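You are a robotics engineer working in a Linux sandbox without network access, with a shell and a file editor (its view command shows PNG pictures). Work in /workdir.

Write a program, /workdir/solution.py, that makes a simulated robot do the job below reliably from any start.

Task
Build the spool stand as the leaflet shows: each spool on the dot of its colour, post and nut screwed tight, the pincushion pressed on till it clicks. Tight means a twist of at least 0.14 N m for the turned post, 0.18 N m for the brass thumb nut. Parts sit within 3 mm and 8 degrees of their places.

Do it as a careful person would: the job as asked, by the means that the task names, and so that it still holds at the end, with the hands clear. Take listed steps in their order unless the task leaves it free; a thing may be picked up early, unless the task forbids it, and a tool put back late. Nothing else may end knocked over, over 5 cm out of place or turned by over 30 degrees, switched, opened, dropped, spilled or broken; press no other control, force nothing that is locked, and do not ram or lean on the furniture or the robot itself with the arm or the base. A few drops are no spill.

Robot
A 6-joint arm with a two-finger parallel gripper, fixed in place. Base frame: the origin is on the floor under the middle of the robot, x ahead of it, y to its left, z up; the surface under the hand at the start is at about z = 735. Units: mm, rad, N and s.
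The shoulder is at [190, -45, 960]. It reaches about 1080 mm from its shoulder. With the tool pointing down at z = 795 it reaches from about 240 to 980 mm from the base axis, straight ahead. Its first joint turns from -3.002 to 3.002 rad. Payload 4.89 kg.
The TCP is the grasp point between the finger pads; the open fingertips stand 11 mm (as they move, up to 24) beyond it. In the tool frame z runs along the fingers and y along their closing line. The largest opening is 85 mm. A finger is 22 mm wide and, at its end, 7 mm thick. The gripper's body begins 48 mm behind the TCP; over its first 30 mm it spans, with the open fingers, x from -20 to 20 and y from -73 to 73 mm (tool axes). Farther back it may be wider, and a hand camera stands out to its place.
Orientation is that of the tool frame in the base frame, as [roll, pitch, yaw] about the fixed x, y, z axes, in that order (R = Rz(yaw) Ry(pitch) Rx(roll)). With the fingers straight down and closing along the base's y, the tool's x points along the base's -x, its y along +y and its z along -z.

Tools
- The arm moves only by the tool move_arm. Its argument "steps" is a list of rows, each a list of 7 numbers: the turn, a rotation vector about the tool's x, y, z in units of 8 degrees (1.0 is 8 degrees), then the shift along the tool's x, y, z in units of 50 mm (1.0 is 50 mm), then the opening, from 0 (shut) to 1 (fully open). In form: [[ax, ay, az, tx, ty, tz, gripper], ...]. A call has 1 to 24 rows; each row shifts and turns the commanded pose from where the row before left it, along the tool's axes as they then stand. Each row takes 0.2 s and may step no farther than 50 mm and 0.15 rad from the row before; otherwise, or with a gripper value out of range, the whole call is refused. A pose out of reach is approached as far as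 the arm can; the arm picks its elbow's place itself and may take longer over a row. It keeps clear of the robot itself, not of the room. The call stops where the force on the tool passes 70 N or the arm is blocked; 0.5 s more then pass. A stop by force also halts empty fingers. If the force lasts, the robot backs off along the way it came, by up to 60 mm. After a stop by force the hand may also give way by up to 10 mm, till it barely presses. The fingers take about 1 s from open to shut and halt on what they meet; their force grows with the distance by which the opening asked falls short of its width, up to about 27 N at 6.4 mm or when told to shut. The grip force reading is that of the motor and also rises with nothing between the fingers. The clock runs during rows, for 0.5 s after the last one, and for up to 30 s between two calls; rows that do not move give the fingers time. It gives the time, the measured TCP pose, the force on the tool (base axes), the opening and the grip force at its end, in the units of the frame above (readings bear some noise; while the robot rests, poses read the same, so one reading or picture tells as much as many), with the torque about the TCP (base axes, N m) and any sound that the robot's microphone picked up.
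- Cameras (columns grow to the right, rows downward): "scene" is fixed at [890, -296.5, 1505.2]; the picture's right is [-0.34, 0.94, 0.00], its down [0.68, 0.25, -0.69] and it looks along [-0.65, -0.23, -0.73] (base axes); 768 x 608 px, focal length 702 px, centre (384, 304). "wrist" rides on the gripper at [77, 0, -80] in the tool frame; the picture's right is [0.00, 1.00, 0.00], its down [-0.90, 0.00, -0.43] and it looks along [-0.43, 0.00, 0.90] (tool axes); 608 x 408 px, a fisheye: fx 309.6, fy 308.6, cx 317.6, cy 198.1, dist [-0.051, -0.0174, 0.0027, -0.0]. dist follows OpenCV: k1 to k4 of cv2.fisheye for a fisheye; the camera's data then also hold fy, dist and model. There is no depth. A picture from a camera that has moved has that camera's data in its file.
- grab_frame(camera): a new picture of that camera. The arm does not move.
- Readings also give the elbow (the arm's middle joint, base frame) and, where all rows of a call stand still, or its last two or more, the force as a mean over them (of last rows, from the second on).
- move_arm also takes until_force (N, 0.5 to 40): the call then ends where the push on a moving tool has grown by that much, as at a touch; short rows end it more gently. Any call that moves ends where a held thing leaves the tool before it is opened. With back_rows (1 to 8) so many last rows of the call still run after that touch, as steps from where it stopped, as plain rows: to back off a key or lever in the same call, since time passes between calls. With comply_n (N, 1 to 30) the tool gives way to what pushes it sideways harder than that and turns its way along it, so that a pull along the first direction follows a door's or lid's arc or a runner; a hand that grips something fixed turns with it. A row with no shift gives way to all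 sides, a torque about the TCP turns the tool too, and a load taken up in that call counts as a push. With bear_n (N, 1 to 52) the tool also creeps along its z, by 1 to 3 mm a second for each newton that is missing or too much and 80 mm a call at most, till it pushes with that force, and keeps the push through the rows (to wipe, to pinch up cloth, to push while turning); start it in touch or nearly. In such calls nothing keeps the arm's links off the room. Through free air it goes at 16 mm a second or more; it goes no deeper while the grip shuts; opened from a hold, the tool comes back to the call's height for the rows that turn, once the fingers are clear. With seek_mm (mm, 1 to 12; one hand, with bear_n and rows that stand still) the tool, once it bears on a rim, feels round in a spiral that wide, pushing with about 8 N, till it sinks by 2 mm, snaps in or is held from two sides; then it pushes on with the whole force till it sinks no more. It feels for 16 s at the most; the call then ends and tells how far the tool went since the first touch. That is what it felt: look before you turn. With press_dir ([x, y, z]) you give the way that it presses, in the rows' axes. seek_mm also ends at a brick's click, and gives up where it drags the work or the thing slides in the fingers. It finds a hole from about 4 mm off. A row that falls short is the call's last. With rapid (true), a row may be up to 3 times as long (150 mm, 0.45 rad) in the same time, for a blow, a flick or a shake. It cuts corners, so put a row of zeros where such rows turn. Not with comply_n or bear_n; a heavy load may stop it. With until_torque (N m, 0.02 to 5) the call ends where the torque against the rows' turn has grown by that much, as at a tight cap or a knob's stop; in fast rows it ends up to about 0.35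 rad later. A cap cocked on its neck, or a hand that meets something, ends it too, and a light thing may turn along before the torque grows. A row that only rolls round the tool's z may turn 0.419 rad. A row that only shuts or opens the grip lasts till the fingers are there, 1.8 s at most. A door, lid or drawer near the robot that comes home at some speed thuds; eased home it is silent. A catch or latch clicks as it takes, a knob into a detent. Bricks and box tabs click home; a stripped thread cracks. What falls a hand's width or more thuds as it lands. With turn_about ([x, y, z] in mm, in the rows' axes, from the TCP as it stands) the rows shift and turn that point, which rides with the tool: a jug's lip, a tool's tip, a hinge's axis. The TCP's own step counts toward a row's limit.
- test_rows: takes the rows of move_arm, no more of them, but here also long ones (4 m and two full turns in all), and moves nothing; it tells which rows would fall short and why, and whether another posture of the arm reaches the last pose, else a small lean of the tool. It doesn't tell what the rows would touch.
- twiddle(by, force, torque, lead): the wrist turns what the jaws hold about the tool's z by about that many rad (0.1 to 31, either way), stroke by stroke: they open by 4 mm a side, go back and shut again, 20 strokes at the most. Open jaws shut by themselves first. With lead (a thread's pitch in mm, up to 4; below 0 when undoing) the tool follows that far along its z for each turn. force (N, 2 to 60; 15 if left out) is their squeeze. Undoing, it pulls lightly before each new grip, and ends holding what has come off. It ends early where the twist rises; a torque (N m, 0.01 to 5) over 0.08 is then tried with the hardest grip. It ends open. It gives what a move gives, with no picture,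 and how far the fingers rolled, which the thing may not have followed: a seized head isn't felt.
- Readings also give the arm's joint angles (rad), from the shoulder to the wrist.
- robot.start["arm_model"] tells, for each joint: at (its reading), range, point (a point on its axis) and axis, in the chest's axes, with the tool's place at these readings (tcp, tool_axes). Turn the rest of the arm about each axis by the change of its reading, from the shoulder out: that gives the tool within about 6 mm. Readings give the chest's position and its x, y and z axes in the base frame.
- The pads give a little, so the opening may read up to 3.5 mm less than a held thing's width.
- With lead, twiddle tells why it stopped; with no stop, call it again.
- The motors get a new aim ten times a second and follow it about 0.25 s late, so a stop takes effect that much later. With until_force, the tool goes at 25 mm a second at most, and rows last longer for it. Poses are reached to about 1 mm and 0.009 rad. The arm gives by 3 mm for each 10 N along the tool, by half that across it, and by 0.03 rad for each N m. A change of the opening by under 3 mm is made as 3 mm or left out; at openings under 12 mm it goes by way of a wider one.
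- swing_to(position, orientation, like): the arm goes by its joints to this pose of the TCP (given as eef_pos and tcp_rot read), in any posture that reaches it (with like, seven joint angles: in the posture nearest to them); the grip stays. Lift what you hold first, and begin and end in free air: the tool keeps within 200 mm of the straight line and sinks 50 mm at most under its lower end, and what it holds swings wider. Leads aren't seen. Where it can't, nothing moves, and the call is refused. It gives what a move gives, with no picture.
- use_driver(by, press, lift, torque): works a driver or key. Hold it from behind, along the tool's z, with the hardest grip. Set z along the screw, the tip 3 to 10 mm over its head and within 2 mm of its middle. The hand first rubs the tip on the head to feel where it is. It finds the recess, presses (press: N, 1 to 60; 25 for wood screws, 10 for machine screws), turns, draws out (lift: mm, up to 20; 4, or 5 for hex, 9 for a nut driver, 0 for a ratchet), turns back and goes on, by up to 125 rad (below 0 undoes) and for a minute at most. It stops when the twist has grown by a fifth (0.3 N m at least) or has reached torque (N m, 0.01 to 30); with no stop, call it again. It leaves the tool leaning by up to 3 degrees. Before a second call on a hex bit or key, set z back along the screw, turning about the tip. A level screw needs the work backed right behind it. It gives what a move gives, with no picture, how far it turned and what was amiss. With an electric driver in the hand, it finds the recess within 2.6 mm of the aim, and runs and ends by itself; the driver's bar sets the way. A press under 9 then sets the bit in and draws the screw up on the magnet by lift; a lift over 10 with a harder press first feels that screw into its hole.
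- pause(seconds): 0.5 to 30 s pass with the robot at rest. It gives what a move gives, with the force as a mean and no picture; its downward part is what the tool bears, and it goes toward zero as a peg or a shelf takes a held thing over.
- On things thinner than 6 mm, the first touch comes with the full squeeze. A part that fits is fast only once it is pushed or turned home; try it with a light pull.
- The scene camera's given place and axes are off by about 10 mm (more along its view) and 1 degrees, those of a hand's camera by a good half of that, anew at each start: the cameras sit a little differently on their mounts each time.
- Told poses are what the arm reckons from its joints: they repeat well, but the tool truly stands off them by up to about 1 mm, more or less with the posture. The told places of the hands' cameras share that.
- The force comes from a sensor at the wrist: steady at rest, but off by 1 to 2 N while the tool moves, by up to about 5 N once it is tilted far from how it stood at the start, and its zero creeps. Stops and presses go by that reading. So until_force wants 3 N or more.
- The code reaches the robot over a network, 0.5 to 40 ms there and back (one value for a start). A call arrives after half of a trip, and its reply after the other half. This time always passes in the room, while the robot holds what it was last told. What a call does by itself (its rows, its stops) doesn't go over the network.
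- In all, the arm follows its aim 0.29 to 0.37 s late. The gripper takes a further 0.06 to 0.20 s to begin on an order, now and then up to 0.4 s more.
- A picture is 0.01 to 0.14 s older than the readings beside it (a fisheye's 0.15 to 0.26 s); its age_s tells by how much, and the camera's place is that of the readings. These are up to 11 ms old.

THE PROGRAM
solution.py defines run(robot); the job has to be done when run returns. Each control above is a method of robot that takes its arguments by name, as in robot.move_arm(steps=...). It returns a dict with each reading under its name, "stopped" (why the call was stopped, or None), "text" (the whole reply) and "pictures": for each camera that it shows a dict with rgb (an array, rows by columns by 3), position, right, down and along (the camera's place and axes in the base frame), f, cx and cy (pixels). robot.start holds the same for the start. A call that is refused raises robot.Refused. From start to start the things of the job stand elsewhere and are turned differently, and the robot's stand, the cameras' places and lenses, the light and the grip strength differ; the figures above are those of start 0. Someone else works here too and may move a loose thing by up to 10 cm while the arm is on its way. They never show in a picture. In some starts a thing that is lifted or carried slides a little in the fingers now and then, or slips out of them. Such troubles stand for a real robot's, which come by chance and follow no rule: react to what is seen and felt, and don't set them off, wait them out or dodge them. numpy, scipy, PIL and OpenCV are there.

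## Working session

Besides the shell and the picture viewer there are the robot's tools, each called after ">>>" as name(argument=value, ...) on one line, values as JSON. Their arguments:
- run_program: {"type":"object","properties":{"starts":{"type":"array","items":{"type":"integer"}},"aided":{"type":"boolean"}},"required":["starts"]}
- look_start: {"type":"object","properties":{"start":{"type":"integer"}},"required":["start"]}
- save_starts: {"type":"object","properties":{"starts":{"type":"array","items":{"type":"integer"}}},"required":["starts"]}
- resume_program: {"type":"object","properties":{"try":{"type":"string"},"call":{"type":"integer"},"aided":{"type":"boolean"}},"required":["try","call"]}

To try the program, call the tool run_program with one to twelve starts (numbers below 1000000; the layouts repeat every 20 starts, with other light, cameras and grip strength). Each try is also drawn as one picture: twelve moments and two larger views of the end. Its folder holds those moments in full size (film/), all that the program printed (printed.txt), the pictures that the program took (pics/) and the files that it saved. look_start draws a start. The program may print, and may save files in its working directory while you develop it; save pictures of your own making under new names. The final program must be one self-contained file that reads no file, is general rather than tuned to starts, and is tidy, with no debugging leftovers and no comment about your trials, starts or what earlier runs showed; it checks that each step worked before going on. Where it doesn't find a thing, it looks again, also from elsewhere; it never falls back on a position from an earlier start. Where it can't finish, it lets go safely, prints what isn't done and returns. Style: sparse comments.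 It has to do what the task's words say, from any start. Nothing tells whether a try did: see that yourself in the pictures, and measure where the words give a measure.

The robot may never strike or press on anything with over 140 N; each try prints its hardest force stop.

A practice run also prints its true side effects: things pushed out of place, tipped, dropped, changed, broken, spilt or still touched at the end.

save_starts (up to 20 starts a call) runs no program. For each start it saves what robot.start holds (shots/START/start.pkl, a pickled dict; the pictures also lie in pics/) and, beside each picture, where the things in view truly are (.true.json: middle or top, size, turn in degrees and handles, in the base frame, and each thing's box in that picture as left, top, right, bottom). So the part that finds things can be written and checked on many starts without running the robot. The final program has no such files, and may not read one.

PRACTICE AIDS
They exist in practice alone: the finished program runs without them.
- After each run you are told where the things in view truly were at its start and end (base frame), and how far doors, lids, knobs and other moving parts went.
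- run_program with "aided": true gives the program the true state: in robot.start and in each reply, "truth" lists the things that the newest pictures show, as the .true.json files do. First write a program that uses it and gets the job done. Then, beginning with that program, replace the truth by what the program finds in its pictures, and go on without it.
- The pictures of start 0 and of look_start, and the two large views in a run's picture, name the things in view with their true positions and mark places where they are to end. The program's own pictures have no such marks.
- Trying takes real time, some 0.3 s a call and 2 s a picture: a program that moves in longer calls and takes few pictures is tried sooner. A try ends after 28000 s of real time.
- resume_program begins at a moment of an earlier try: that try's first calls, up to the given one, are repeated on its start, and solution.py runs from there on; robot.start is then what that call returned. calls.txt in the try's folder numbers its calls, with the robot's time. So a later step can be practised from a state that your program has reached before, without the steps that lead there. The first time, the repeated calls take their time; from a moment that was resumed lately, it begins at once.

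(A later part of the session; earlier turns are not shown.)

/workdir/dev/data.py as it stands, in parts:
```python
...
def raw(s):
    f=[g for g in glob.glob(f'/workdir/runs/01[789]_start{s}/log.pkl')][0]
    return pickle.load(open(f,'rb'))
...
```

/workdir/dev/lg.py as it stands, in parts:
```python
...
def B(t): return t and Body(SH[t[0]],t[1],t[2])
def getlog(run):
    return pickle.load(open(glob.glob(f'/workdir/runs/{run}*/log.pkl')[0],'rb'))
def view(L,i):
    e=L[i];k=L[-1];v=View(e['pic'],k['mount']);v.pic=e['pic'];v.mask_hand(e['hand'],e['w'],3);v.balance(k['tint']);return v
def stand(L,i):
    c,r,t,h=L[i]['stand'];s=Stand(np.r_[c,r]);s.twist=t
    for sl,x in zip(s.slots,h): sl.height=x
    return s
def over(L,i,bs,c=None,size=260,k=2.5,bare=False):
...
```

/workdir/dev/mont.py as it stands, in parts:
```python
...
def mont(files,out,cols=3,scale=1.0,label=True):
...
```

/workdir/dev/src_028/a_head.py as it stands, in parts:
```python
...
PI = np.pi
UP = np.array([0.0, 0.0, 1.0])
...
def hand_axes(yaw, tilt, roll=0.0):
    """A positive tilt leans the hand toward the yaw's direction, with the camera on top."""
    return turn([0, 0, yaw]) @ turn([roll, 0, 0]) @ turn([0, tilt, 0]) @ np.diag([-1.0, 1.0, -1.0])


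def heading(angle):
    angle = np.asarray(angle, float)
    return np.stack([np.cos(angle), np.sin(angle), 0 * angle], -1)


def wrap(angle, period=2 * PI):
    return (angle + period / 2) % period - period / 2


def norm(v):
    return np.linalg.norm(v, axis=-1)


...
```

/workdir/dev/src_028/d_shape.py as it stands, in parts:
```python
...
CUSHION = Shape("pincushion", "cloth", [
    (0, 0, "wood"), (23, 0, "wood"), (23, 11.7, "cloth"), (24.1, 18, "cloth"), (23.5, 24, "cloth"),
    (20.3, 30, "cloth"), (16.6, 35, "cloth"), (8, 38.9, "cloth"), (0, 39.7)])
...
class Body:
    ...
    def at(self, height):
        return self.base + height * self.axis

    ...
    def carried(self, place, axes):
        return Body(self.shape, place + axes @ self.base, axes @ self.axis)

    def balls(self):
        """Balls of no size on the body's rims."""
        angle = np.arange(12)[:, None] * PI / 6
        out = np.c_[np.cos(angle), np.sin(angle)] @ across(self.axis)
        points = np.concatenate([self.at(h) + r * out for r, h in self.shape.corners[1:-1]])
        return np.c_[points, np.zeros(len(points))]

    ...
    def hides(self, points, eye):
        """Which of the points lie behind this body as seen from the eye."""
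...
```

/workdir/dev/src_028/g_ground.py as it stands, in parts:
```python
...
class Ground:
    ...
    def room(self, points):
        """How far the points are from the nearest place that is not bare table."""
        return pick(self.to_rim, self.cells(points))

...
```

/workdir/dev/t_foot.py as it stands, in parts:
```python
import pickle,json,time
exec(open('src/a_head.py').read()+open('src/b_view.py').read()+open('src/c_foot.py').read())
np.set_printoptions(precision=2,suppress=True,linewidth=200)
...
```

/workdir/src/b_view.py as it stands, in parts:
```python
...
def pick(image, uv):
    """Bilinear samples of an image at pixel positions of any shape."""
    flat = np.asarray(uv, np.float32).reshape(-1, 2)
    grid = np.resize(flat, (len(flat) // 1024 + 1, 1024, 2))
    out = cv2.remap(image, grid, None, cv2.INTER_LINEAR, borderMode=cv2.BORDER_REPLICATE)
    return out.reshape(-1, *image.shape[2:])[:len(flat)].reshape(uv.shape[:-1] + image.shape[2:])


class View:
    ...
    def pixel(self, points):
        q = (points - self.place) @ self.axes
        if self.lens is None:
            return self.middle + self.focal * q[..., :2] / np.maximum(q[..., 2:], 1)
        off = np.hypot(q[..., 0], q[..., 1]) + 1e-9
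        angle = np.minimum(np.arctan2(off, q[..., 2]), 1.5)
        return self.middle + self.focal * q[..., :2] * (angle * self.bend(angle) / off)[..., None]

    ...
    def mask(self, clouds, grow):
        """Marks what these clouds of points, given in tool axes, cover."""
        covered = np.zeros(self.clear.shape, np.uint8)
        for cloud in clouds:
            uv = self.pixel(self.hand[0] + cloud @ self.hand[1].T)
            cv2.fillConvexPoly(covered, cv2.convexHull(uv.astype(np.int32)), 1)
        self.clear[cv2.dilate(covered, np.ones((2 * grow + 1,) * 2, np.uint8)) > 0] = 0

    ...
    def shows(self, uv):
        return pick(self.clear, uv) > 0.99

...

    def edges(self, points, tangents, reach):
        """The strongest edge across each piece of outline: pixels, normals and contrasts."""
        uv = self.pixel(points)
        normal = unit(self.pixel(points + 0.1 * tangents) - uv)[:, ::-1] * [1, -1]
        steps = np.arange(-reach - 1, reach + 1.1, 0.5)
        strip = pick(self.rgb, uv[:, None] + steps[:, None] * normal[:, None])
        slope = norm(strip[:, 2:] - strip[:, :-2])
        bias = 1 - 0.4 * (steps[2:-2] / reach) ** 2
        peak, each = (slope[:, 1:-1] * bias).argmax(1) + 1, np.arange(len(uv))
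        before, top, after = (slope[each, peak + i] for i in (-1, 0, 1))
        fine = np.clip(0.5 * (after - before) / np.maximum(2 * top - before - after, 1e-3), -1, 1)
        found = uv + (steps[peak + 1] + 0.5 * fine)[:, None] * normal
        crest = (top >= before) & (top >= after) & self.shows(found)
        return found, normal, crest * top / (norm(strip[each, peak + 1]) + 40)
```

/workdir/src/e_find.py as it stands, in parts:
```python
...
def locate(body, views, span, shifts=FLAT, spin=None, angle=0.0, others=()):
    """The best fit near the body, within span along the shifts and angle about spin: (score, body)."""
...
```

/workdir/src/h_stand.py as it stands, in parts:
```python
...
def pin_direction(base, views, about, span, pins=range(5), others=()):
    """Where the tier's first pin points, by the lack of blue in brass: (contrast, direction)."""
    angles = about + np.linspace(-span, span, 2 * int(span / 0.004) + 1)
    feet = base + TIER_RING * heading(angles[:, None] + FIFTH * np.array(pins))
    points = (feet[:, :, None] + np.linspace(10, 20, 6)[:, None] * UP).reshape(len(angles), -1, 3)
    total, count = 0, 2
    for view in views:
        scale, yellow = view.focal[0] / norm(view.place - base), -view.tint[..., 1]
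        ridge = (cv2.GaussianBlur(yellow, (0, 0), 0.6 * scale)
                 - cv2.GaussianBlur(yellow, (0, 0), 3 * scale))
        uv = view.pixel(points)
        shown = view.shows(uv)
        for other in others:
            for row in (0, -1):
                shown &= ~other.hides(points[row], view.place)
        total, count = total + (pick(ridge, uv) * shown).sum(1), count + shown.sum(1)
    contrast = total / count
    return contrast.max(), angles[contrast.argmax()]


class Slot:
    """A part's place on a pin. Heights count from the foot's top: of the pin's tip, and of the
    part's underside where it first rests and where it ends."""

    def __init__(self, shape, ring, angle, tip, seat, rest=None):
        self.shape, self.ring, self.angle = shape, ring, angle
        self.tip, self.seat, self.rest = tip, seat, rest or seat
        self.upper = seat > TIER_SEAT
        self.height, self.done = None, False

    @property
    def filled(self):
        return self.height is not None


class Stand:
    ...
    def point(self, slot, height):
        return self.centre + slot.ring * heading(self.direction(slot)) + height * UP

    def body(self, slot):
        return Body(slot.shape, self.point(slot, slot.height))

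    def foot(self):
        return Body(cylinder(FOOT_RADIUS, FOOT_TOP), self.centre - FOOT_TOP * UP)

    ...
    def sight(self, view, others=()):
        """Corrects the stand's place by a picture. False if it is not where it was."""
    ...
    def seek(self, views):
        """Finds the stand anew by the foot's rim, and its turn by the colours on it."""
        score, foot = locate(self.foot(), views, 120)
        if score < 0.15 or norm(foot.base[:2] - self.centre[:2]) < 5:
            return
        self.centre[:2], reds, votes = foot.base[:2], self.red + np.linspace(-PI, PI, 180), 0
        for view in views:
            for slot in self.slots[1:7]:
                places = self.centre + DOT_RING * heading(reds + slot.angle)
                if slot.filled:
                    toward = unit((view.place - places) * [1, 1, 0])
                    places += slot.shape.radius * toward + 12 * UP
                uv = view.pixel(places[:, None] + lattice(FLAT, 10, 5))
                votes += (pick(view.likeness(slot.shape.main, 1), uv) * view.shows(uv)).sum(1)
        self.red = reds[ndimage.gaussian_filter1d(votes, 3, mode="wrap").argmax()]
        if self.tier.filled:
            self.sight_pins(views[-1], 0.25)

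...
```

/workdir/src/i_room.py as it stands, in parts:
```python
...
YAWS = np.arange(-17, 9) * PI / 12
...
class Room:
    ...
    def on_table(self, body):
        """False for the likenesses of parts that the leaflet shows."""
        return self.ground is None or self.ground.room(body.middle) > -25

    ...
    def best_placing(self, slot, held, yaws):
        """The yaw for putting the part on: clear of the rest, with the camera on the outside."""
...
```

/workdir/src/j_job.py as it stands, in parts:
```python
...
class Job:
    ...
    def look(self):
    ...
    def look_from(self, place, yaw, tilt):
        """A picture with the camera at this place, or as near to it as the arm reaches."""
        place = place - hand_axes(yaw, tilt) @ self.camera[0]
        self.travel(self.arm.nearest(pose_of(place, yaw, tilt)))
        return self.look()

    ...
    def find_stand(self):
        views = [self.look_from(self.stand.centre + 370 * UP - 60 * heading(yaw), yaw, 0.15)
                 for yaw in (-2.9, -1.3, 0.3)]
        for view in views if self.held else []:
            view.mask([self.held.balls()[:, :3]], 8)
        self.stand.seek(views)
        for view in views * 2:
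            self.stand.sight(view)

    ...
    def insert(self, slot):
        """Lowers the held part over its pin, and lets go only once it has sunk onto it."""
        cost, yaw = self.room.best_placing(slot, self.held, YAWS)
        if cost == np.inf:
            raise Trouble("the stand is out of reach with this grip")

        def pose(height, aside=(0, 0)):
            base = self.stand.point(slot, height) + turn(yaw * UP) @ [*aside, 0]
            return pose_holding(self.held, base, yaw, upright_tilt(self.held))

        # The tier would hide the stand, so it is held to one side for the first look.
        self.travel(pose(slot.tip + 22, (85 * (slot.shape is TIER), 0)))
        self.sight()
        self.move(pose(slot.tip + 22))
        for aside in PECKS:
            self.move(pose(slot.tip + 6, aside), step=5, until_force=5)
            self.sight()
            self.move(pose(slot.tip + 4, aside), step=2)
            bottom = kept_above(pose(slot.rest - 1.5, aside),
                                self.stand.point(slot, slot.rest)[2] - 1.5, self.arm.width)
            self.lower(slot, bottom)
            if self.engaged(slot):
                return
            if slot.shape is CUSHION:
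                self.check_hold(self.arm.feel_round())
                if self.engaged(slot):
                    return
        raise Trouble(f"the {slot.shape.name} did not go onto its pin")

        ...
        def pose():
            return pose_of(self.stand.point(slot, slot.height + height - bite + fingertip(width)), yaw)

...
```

```bash
cd /workdir && sed -i 's/room(body.middle) > -25/room(body.middle) > -20/' src/i_room.py && cat > dev/t2.py <<'E'
from lg import *
rng=np.random.default_rng(1)
for run in '028_start7','028_start9','026_start9','026_start13','023_start1','028_start3':
    L=getlog(run)
    far=[i for i,e in enumerate(L) if e['stand'] and norm(view(L,i).place-e['stand'][0])>240 and view(L,i).shows(view(L,i).pixel(e['stand'][0][None]))[0] and norm((view(L,i).place-e['stand'][0])[:2])<260]
    groups=[[]]
    for i in far:
        if groups[-1] and (i-groups[-1][-1]>3 or len(groups[-1])==3): groups.append([])
        groups[-1].append(i)
    for g in groups:
        if len(g)<2: continue
        V=[view(L,i) for i in g]
        for v,i in zip(V,g):
            if L[i]['held']: v.mask([B(L[i]['held']).balls()[:,:3]],8)
        s=stand(L,g[0]);c0=s.centre.copy();r0=s.red
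        s.centre[:2]+=rng.uniform(-70,70,2);s.red+=rng.uniform(-1,1)
        sc=locate(s.foot(),V,120)[0]
        s.seek(V);a=(s.centre-c0,np.degrees(wrap(s.red-r0)))
        ok=[s.sight(v) for v in V*2]
        print(run,g,sum(sl.filled for sl in s.slots),L[g[0]]['held'] and L[g[0]]['held'][0],'%.2f'%sc,a[0],'%.1f'%a[1],ok,s.centre-c0,'%.1f'%np.degrees(wrap(s.red-r0)))
E
cd dev && python3 t2.py
```

```text
028_start7 [22, 23] 1 None 0.57 [1.5  2.02 0.  ] -1.6 [True, True, True, True] [0.08 0.26 0.04] -0.1
028_start7 [39, 40, 42] 3 None 0.56 [ 0.79 -0.7   0.  ] 0.3 [True, True, True, True, True, True] [-0.17 -0.05  0.24] -0.3
028_start7 [43, 44, 45] 3 None 0.54 [ 1.12 -0.21  0.  ] -1.4 [True, True, True, True, True, True] [0.17 0.17 0.17] -0.1
028_start7 [46, 49, 52] 3 None 0.52 [ 0.81 -0.66  0.  ] -0.7 [True, True, True, True, True, True] [-0.22  0.06 -0.34] -0.1
028_start7 [79, 80, 82] 7 upper tier 0.42 [-0.69  2.    0.  ] 0.6 [True, True, False, True, True, False] [ 0.14  0.29 -0.95] -0.0
028_start7 [83, 84, 85] 8 None 0.37 [-0.34  1.56  0.  ] 2.0 [True, True, True, True, True, True] [0.62 0.18 0.21] 2.0
028_start7 [92, 93, 94] 9 None 0.35 [-1.2   2.09  0.  ] 1.5 [True, True, True, True, True, True] [-0.06  0.81 -0.36] 1.5
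028_start7 [95, 98, 99] 9 None 0.50 [-0.58  1.75  0.  ] 1.8 [True, True, True, True, True, True] [ 0.02 -0.37  0.07] 1.8
028_start7 [101, 104, 105] 10 None 0.40 [-2.39  0.26  0.  ] -0.3 [True, True, True, True, True, True] [ 0.65  0.44 -0.26] -0.3
028_start7 [107, 110, 111] 11 None 0.44 [-2.67 -0.44  0.  ] -1.5 [True, True, True, True, True, True] [-0.08  0.58 -0.42] -1.5
028_start7 [112, 113, 115] 11 bobbin 0.45 [-2.   -3.47  0.  ] -0.9 [True, True, True, True, True, True] [-0.37 -0.04  0.11] -0.9
028_start7 [118, 119, 121] 12 bobbin 0.51 [-0.6  -2.81  0.  ] 2.6 [True, True, True, True, True, True] [-0.56 -0.62  0.33] 2.6
028_start7 [122, 124, 125] 13 None 0.50 [ 2.29 -0.42  0.  ] 0.4 [True, True, True, True, True, True] [-0.02 -0.15  0.12] 0.4
028_start7 [127, 130, 131] 14 None 0.41 [0.4  1.34 0.  ] 1.2 [True, True, True, True, True, True] [ 0.6  -0.11 -0.07] 1.2
028_start7 [132, 133, 134] 14 pincushion 0.38 [-1.    1.66  0.  ] 1.7 [True, True, True, True, True, True] [ 0.01  0.09 -0.25] 1.7
028_start9 [62, 63, 65] 7 upper tier 0.36 [1.33 1.52 0.  ] 29.0 [False, True, False, False, True, False] [1.33 1.52 0.  ] 29.0
028_start9 [66, 67, 68] 8 None 0.33 [-0.64  1.94  0.  ] -0.1 [True, True, True, True, True, True] [-0.59 -0.37  0.16] -0.1
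028_start9 [69, 70, 73] 8 None 0.34 [0.58 1.88 0.  ] 1.5 [True, True, True, True, True, True] [-4.26  0.8   3.42] 1.5
028_start9 [81, 82, 83] 9 None 0.28 [-0.94  2.56  0.  ] 1.5 [True, True, True, True, True, True] [-0.85  0.12  0.15] 1.5
028_start9 [88, 89, 91] 9 bobbin 0.43 [-1.12  0.22  0.  ] -0.2 [True, True, True, True, True, True] [ 0.05 -0.06 -0.13] -0.2
028_start9 [94, 95, 97] 10 bobbin 0.45 [-2.28  0.19  0.  ] -0.4 [True, True, True, True, True, True] [ 0.45 -0.02 -0.31] -0.4
028_start9 [100, 101, 103] 11 bobbin 0.39 [-1.01  0.32  0.  ] -1.9 [True, True, True, True, True, True] [ 0.42  1.02 -0.51] -1.9
028_start9 [104, 106, 108] 12 None 0.36 [ 0.45 -0.61  0.  ] -0.2 [True, True, True, True, True, True] [-1.37  0.16 -0.41] -0.2
026_start9 [62, 63, 64] 7 upper tier 0.44 [-0.43  1.89  0.  ] 1.0 [True, True, True, True, True, True] [-0.12  0.03 -0.4 ] 0.0
026_start9 [65, 67, 68] 7 upper tier 0.46 [0.3  1.74 0.  ] -0.8 [True, True, True, True, True, True] [0.3  1.74 0.  ] -0.8
026_start9 [69, 70, 71] 7 upper tier 0.38 [-0.96  1.74  0.  ] 0.8 [True, True, True, True, True, True] [-0.42  0.02 -0.69] -0.0
026_start9 [72, 73, 74] 7 upper tier 0.33 [-1.05  0.64  0.  ] -0.7 [True, True, True, True, True, True] [-0.05 -0.06  0.74] -0.0
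026_start9 [76, 77, 78] 7 upper tier 0.42 [0.04 1.69 0.  ] 2.2 [True, True, True, True, True, True] [ 0.14 -0.1   0.37] 0.0
026_start9 [79, 80, 81] 7 upper tier 0.38 [-0.58  1.65  0.  ] 0.1 [True, True, True, True, True, True] [-0.17 -0.11 -0.31] 0.1
026_start9 [82, 83, 84] 7 upper tier 0.32 [1.39 1.03 0.  ] 2.1 [True, True, True, True, True, True] [0.18 0.2  0.4 ] -0.0
026_start9 [85, 87, 88] 7 upper tier 0.46 [-0.1   1.61  0.  ] -0.8 [True, True, True, True, True, True] [-0.1   1.61  0.  ] -0.8
026_start9 [89, 90, 91] 7 upper tier 0.35 [-3.38  4.04  0.  ] -4.0 [True, True, True, True, True, True] [-3.38  4.04  0.  ] -4.0
026_start9 [92, 94, 95] 7 None 0.34 [-3.9   3.09  0.  ] -2.6 [True, True, True, True, True, True] [-2.81  2.11  1.03] -3.0
026_start9 [96, 97, 98] 7 upper tier 0.37 [0.88 0.96 0.  ] 3.2 [True, True, True, True, True, True] [-0.01 -0.13 -0.68] -0.0
026_start9 [99, 101, 102] 7 upper tier 0.42 [-0.03  2.06  0.  ] 0.4 [True, True, True, True, True, True] [-0.03  2.06  0.  ] 0.4
026_start9 [103, 104, 105] 7 upper tier 0.37 [-0.39  1.6   0.  ] 2.4 [True, True, True, True, True, True] [ 0.06 -0.25 -0.6 ] -0.0
026_start9 [106, 107, 108] 7 upper tier 0.47 [-6.15  3.63  0.  ] -0.7 [True, True, True, True, True, True] [-6.15  3.63  0.  ] -0.7
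026_start9 [109, 110, 112] 7 upper tier 0.36 [-7.69  2.97  0.  ] 1.0 [True, True, True, True, True, True] [-6.45  2.14  0.2 ] -0.4
026_start9 [113, 114, 115] 7 upper tier 0.41 [-7.93  2.7   0.  ] 4.9 [True, True, True, True, True, True] [-10.31   2.22  -1.56] 3.5
026_start9 [116, 117] 7 upper tier 0.49 [-6.97  3.95  0.  ] -110.6 [True, True, True, True] [-6.97  3.95  0.  ] -110.6
026_start13 [62, 63, 64] 7 upper tier 0.44 [0.79 1.5  0.  ] 0.8 [True, True, True, True, True, True] [0.25 0.3  0.03] 0.1
026_start13 [65, 66, 67] 7 upper tier 0.43 [-0.48  1.47  0.  ] -0.1 [True, True, True, True, True, True] [-0.19 -0.43  0.4 ] 0.0
026_start13 [68, 69, 70] 7 upper tier 0.53 [-6.7   4.46  0.  ] -1.6 [True, True, True, True, True, True] [-6.7   4.46  0.  ] -1.6
026_start13 [71, 74, 75] 7 upper tier 0.44 [-6.24  4.13  0.  ] -0.3 [True, True, True, True, True, True] [-6.64  3.16 -3.24] -1.9
026_start13 [76, 77, 78] 7 upper tier 0.46 [-6.47  4.03  0.  ] 0.2 [True, True, True, True, True, True] [-6.72  3.29 -3.18] -1.9
026_start13 [79, 80, 81] 7 upper tier 0.46 [-6.17  3.92  0.  ] 0.6 [True, True, True, True, True, True] [-6.62  3.14 -3.36] -1.9
026_start13 [82, 85, 86] 7 upper tier 0.47 [-6.27  4.02  0.  ] 0.8 [True, True, True, True, True, True] [-6.52  3.02 -2.91] -1.9
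026_start13 [87, 88, 89] 7 upper tier 0.46 [-6.28  3.88  0.  ] 1.2 [True, True, True, True, True, True] [-6.62  3.07 -3.34] -1.9
026_start13 [90, 91, 92] 7 upper tier 0.47 [-6.38  4.01  0.  ] 1.6 [True, False, True, True, False, True] [-6.38  4.01  0.  ] 1.6
026_start13 [93, 96, 97] 7 upper tier 0.49 [-6.36  3.91  0.  ] 1.0 [True, True, True, True, True, True] [-6.71  3.32 -3.11] -1.9
026_start13 [98, 99, 100] 7 upper tier 0.46 [-6.31  4.13  0.  ] 1.7 [True, False, True, True, False, True] [-6.31  4.13  0.  ] 1.7
023_start1 [20, 21] 1 None 0.55 [2.54 0.96 0.  ] -4.4 [True, True, True, True] [ 0.53 -1.67 -0.42] 0.2
023_start1 [72, 73, 75] 7 upper tier 0.37 [0.44 1.8  0.  ] 0.5 [True, True, False, True, True, False] [-0.4   0.24 -0.7 ] -0.1
023_start1 [76, 77, 78] 8 None 0.33 [-0.68  2.53  0.  ] 1.1 [True, True, True, True, True, True] [-0.63  0.16  0.34] 1.1
023_start1 [91, 92, 93] 9 None 0.32 [-0.05  3.1   0.  ] 1.5 [True, True, True, True, True, True] [ 0.13  0.69 -0.18] 1.5
023_start1 [94, 95, 97] 9 None 0.40 [1.25 2.2  0.  ] -0.8 [True, True, True, True, True, True] [ 0.12 -0.49  0.1 ] -0.8
023_start1 [98, 100, 103] 9 bobbin 0.43 [0.59 2.95 0.  ] 0.4 [True, True, True, True, True, True] [-0.07  0.51  0.22] 0.4
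023_start1 [104, 106, 109] 10 bobbin 0.45 [-2.38  0.55  0.  ] -0.6 [True, True, True, True, True, True] [-1.19  0.46 -1.39] -0.6
023_start1 [110, 112, 115] 11 bobbin 0.51 [ 1.26 -0.45  0.  ] -0.1 [True, True, True, True, True, True] [-0.52 -0.14 -0.21] -0.1
023_start1 [116, 118, 121] 12 bobbin 0.50 [1.67 0.21 0.  ] -1.5 [True, True, True, True, True, True] [-0.3  -0.85 -0.12] -1.5
023_start1 [122, 124, 127] 13 thimble 0.38 [2.07 2.42 0.  ] -2.1 [True, True, True, True, True, True] [1.02 0.66 0.59] -2.1
023_start1 [128, 129, 130] 14 pincushion 0.36 [-0.08  2.48  0.  ] 0.6 [True, True, True, True, True, True] [ 0.05 -0.59 -0.51] 0.6
028_start3 [23, 25] 1 None 0.56 [-0.13  0.67  0.  ] -5.3 [True, True, True, True] [-0.18  0.25  0.09] 0.0
028_start3 [64, 65, 67] 7 upper tier 0.45 [-0.39  1.65  0.  ] 1.9 [True, True, False, True, True, False] [ 0.09 -0.26 -0.52] 0.1
028_start3 [68, 69, 70] 8 None 0.35 [0.27 2.01 0.  ] 1.0 [True, True, True, True, True, True] [-0.25 -0.04  0.25] 1.0
028_start3 [77, 78, 79] 9 None 0.40 [-0.22  2.44  0.  ] 0.4 [True, True, True, True, True, True] [-0.36  0.37 -0.3 ] 0.4
028_start3 [80, 81, 83] 9 None 0.46 [0.73 2.13 0.  ] 4.1 [True, True, True, True, True, True] [ 0.26 -0.39  0.15] 4.1
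028_start3 [84, 86, 87] 9 bobbin 0.44 [0.23 3.04 0.  ] 5.0 [True, True, True, True, True, True] [-0.2  -0.11 -0.12] 5.0
028_start3 [89, 90, 92] 10 bobbin 0.41 [-0.24  1.88  0.  ] 0.6 [True, True, True, True, True, True] [ 0.48  0.34 -0.1 ] 0.6
028_start3 [95, 96, 98] 11 bobbin 0.52 [ 0.14 -0.98  0.  ] -1.4 [True, True, True, True, True, True] [-0.12  0.54 -0.49] -1.4
028_start3 [101, 102, 104] 12 bobbin 0.47 [-1.14 -1.78  0.  ] 1.6 [True, True, True, True, True, True] [-0.87 -0.05 -0.07] 1.6
028_start3 [107, 108, 109] 13 thimble 0.55 [ 1.45 -1.4   0.  ] -0.3 [True, True, True, True, True, True] [ 0.23 -0.55  0.96] -0.3
028_start3 [110, 113, 114] 14 None 0.40 [0.42 2.51 0.  ] 0.9 [True, True, True, True, True, True] [ 0.64 -0.1  -0.08] 0.9
028_start3 [115, 116, 117] 14 pincushion 0.42 [-0.24  2.37  0.  ] 2.5 [True, True, True, True, True, True] [ 0.03 -0.13  0.03] 2.5
028_start3 [118, 119] 15 None 0.34 [-2.03 -0.58  0.  ] 115.1 [True, True, True, True] [-0.16  0.06  0.03] 115.1
```

```bash
cd /workdir/dev && cat > t3.py <<'E'
from lg import *
def seam_direction(body, view):
    angles = np.arange(192) * PI / 96
    rings = body.shape.corners[4:8]
    points = (body.base + rings[:, None, :1] * heading(angles) + rings[:, None, 1:] * UP).reshape(-1, 3)
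    uv = view.pixel(points)
    scale = view.focal[0] / norm(view.place - body.middle)
    green = np.log(view.raw[..., 1] + 10)
    ridge = cv2.GaussianBlur(green, (0, 0), 0.5 * scale) - cv2.GaussianBlur(green, (0, 0), 2 * scale)
    shown = view.shows(uv) & ~body.hides(points, view.place)
    z=[(np.maximum(pick(ridge, uv),0) * shown * np.exp(k*1j * np.tile(angles, 4))).sum()/shown.sum() for k in (4,6,8,10,12)]
    return np.angle(z[2]) / 8,np.abs(z)
ims=[]
for run in '028_start7','028_start13','028_start3','023_start1','020_start4','026_start0':
    L=getlog(run)
    idx=[i for i,e in enumerate(L) if e['held'] and e['held'][0]=='pincushion']
    i=idx[0]-1;h=B(L[i+1]['held']).carried(*L[i]['hand'])
    for j in i-1,i:
        v=view(L,j);d,z=seam_direction(h,v)
        t=[t for t in L[j]['truth'] if 'cushion' in t['name']][0]
        print(run,j,'%.1f'%np.degrees(d),z*100,'%.1f'%wrap(t['yaw']-np.degrees(d),45))
    ims.append(over(L,i,[h],bare=True,size=240,k=2))
mont(ims,'a.png',3)
E
python3 t3.py
```

```text
028_start7 128 3.2 [0.32 0.79 2.58 0.76 0.29] -3.2
028_start7 129 1.2 [0.34 0.42 3.34 0.99 0.19] -0.2
028_start13 113 16.4 [0.1  0.27 3.34 0.27 0.35] 0.6
028_start13 114 16.6 [0.72 0.79 2.77 1.12 0.41] 0.4
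028_start3 111 -17.4 [0.48 0.63 0.86 0.56 0.66] -1.6
028_start3 112 -16.5 [0.41 0.88 1.56 0.53 0.29] -2.5
023_start1 125 13.6 [0.22 0.56 2.13 0.87 0.36] 3.4
023_start1 126 17.4 [0.64 0.16 2.72 1.58 0.86] 0.6
020_start4 115 -3.9 [1.27 0.15 2.73 0.71 0.26] 1.9
020_start4 116 -10.9 [1.88 1.6  2.68 1.45 0.17] 8.9
026_start0 125 -1.4 [0.32 0.5  4.22 0.37 0.08] 0.4
026_start0 126 -0.2 [0.15 0.23 3.36 1.05 0.31] -0.8
```

```bash
cd /workdir/dev && cat > t3.py <<'E'
from lg import *
def seam_direction(body, view,mode):
    angles = np.arange(192) * PI / 96
    rings = np.linspace(body.shape.corners[4:7],body.shape.corners[5:8],3,False).reshape(-1,2)
    points = (body.base + rings[:, None, :1] * heading(angles) + rings[:, None, 1:] * UP).reshape(-1, 3)
    uv = view.pixel(points)
    scale = view.focal[0] / norm(view.place - body.middle)
    green = [np.log(view.raw[..., 1] + 10),-view.tint[...,0],-view.tint[...,1],-view.tint.sum(-1)][mode]
    ridge = cv2.GaussianBlur(green, (0, 0), 0.4 * scale) - cv2.GaussianBlur(green, (0, 0), 1.2 * scale)
    shown = view.shows(uv) & ~body.hides(points+UP*0, view.place)
    z=(np.maximum(pick(ridge, uv),0) * shown * np.exp(8j * np.tile(angles, len(rings)))).sum()/shown.sum()
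    return np.angle(z) / 8
for run in '028_start7','028_start13','028_start3','023_start1','020_start4','026_start0':
    L=getlog(run)
    idx=[i for i,e in enumerate(L) if e['held'] and e['held'][0]=='pincushion']
    i=idx[0]-1;h=B(L[i+1]['held']).carried(*L[i]['hand'])
    for j in i-1,i:
        v=view(L,j)
        t=[t for t in L[j]['truth'] if 'cushion' in t['name']][0]
        print(run,j,np.array([wrap(t['yaw']-np.degrees(seam_direction(h,v,m)),45) for m in range(4)]))
E
python3 t3.py; ls ../pics ../start0/pics | head -20
```

```text
028_start7 128 [-2.93 -3.   -2.5  -2.9 ]
028_start7 129 [-0.56 -0.13  0.01 -0.09]
028_start13 113 [1.02 0.8  0.17 0.54]
028_start13 114 [-0.4  -1.   -0.68 -0.91]
028_start3 111 [-1.44 -0.56 -2.68 -1.47]
028_start3 112 [-1.4  -1.48 -0.92 -1.22]
023_start1 125 [3.1  2.6  1.71 2.28]
023_start1 126 [-0.06 -0.41 -0.72 -0.5 ]
020_start4 115 [1.6  1.77 1.02 1.62]
020_start4 116 [7.58 4.34 3.31 3.86]
026_start0 125 [ 0.11 -0.14 -0.15 -0.23]
026_start0 126 [-1.03 -0.62 -0.43 -0.55]
../pics:

../start0/pics:
000_scene.json
000_scene.png
000_wrist.json
000_wrist.png
```

```bash
cd /workdir && python3 - <<'E'
def sub(f,a,b):
    p='src/'+f;s=open(p).read();assert s.count(a)==1,(f,a,s.count(a));open(p,'w').write(s.replace(a,b))
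sub('b_view.py','''    def edges(self, points''','''    def yellow_lines(self, point, fine, coarse):
        """How much yellower each pixel is than what lies round it; sizes in mm at the point."""
        scale, yellow = self.focal[0] / norm(self.place - point), -self.tint[..., 1]
        return (cv2.GaussianBlur(yellow, (0, 0), fine * scale)
                - cv2.GaussianBlur(yellow, (0, 0), coarse * scale))

    def edges(self, points''')
sub('h_stand.py','''        scale, yellow = view.focal[0] / norm(view.place - base), -view.tint[..., 1]
        ridge = (cv2.GaussianBlur(yellow, (0, 0), 0.6 * scale)
                 - cv2.GaussianBlur(yellow, (0, 0), 3 * scale))
        uv = view.pixel(points)
''','''        ridge, uv = view.yellow_lines(base, 0.6, 3), view.pixel(points)
''')
sub('h_stand.py','''class Slot:''','''def seam_direction(cushion, view):
    """Where one of the pincushion's eight seams points."""
    rings = np.linspace(CUSHION.corners[4:7], CUSHION.corners[5:8], 3, False).reshape(-1, 2)
    angles = np.tile(np.arange(192) * PI / 96, len(rings))
    radius, height = np.repeat(rings, 192, 0).T[..., None]
    points = cushion.at(height) + radius * heading(angles)
    uv = view.pixel(points)
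    seams = np.maximum(pick(view.yellow_lines(cushion.middle, 0.4, 1.2), uv), 0)
    seams *= view.shows(uv) & ~cushion.hides(points, view.place)
    return np.angle(seams @ np.exp(8j * angles)) / 8


class Slot:''')
sub('h_stand.py','''        if score < 0.15 or norm(foot.base[:2] - self.centre[:2]) < 5:
''','''        if score < 0.15 or self.tier.filled and norm(foot.base[:2] - self.centre[:2]) < 5:
''')
sub('j_job.py','''        cost, yaw = self.room.best_placing(slot, self.held, YAWS)
''','''        yaws = YAWS
        if slot.shape is CUSHION:
            view = self.look()
            seam = seam_direction(self.held.carried(*view.hand), view)
            yaws = YAWS[::3] + wrap(self.arm.pose[3] + self.stand.red - seam - YAWS[0], PI / 4)
        cost, yaw = self.room.best_placing(slot, self.held, yaws)
''')
sub('j_job.py','''        views = [self.look_from(self.stand.centre + 370 * UP - 60 * heading(yaw), yaw, 0.15)
                 for yaw in (-2.9, -1.3, 0.3)]
''','''        views = [self.look_from(self.stand.centre - 360 * hand_axes(yaw, 0.3)[:, 2], yaw, 0.3)
                 for yaw in (-3.3, -1.4, 0.5)]
''')
E
./mk.sh debug
```

```text
1788 lines
```

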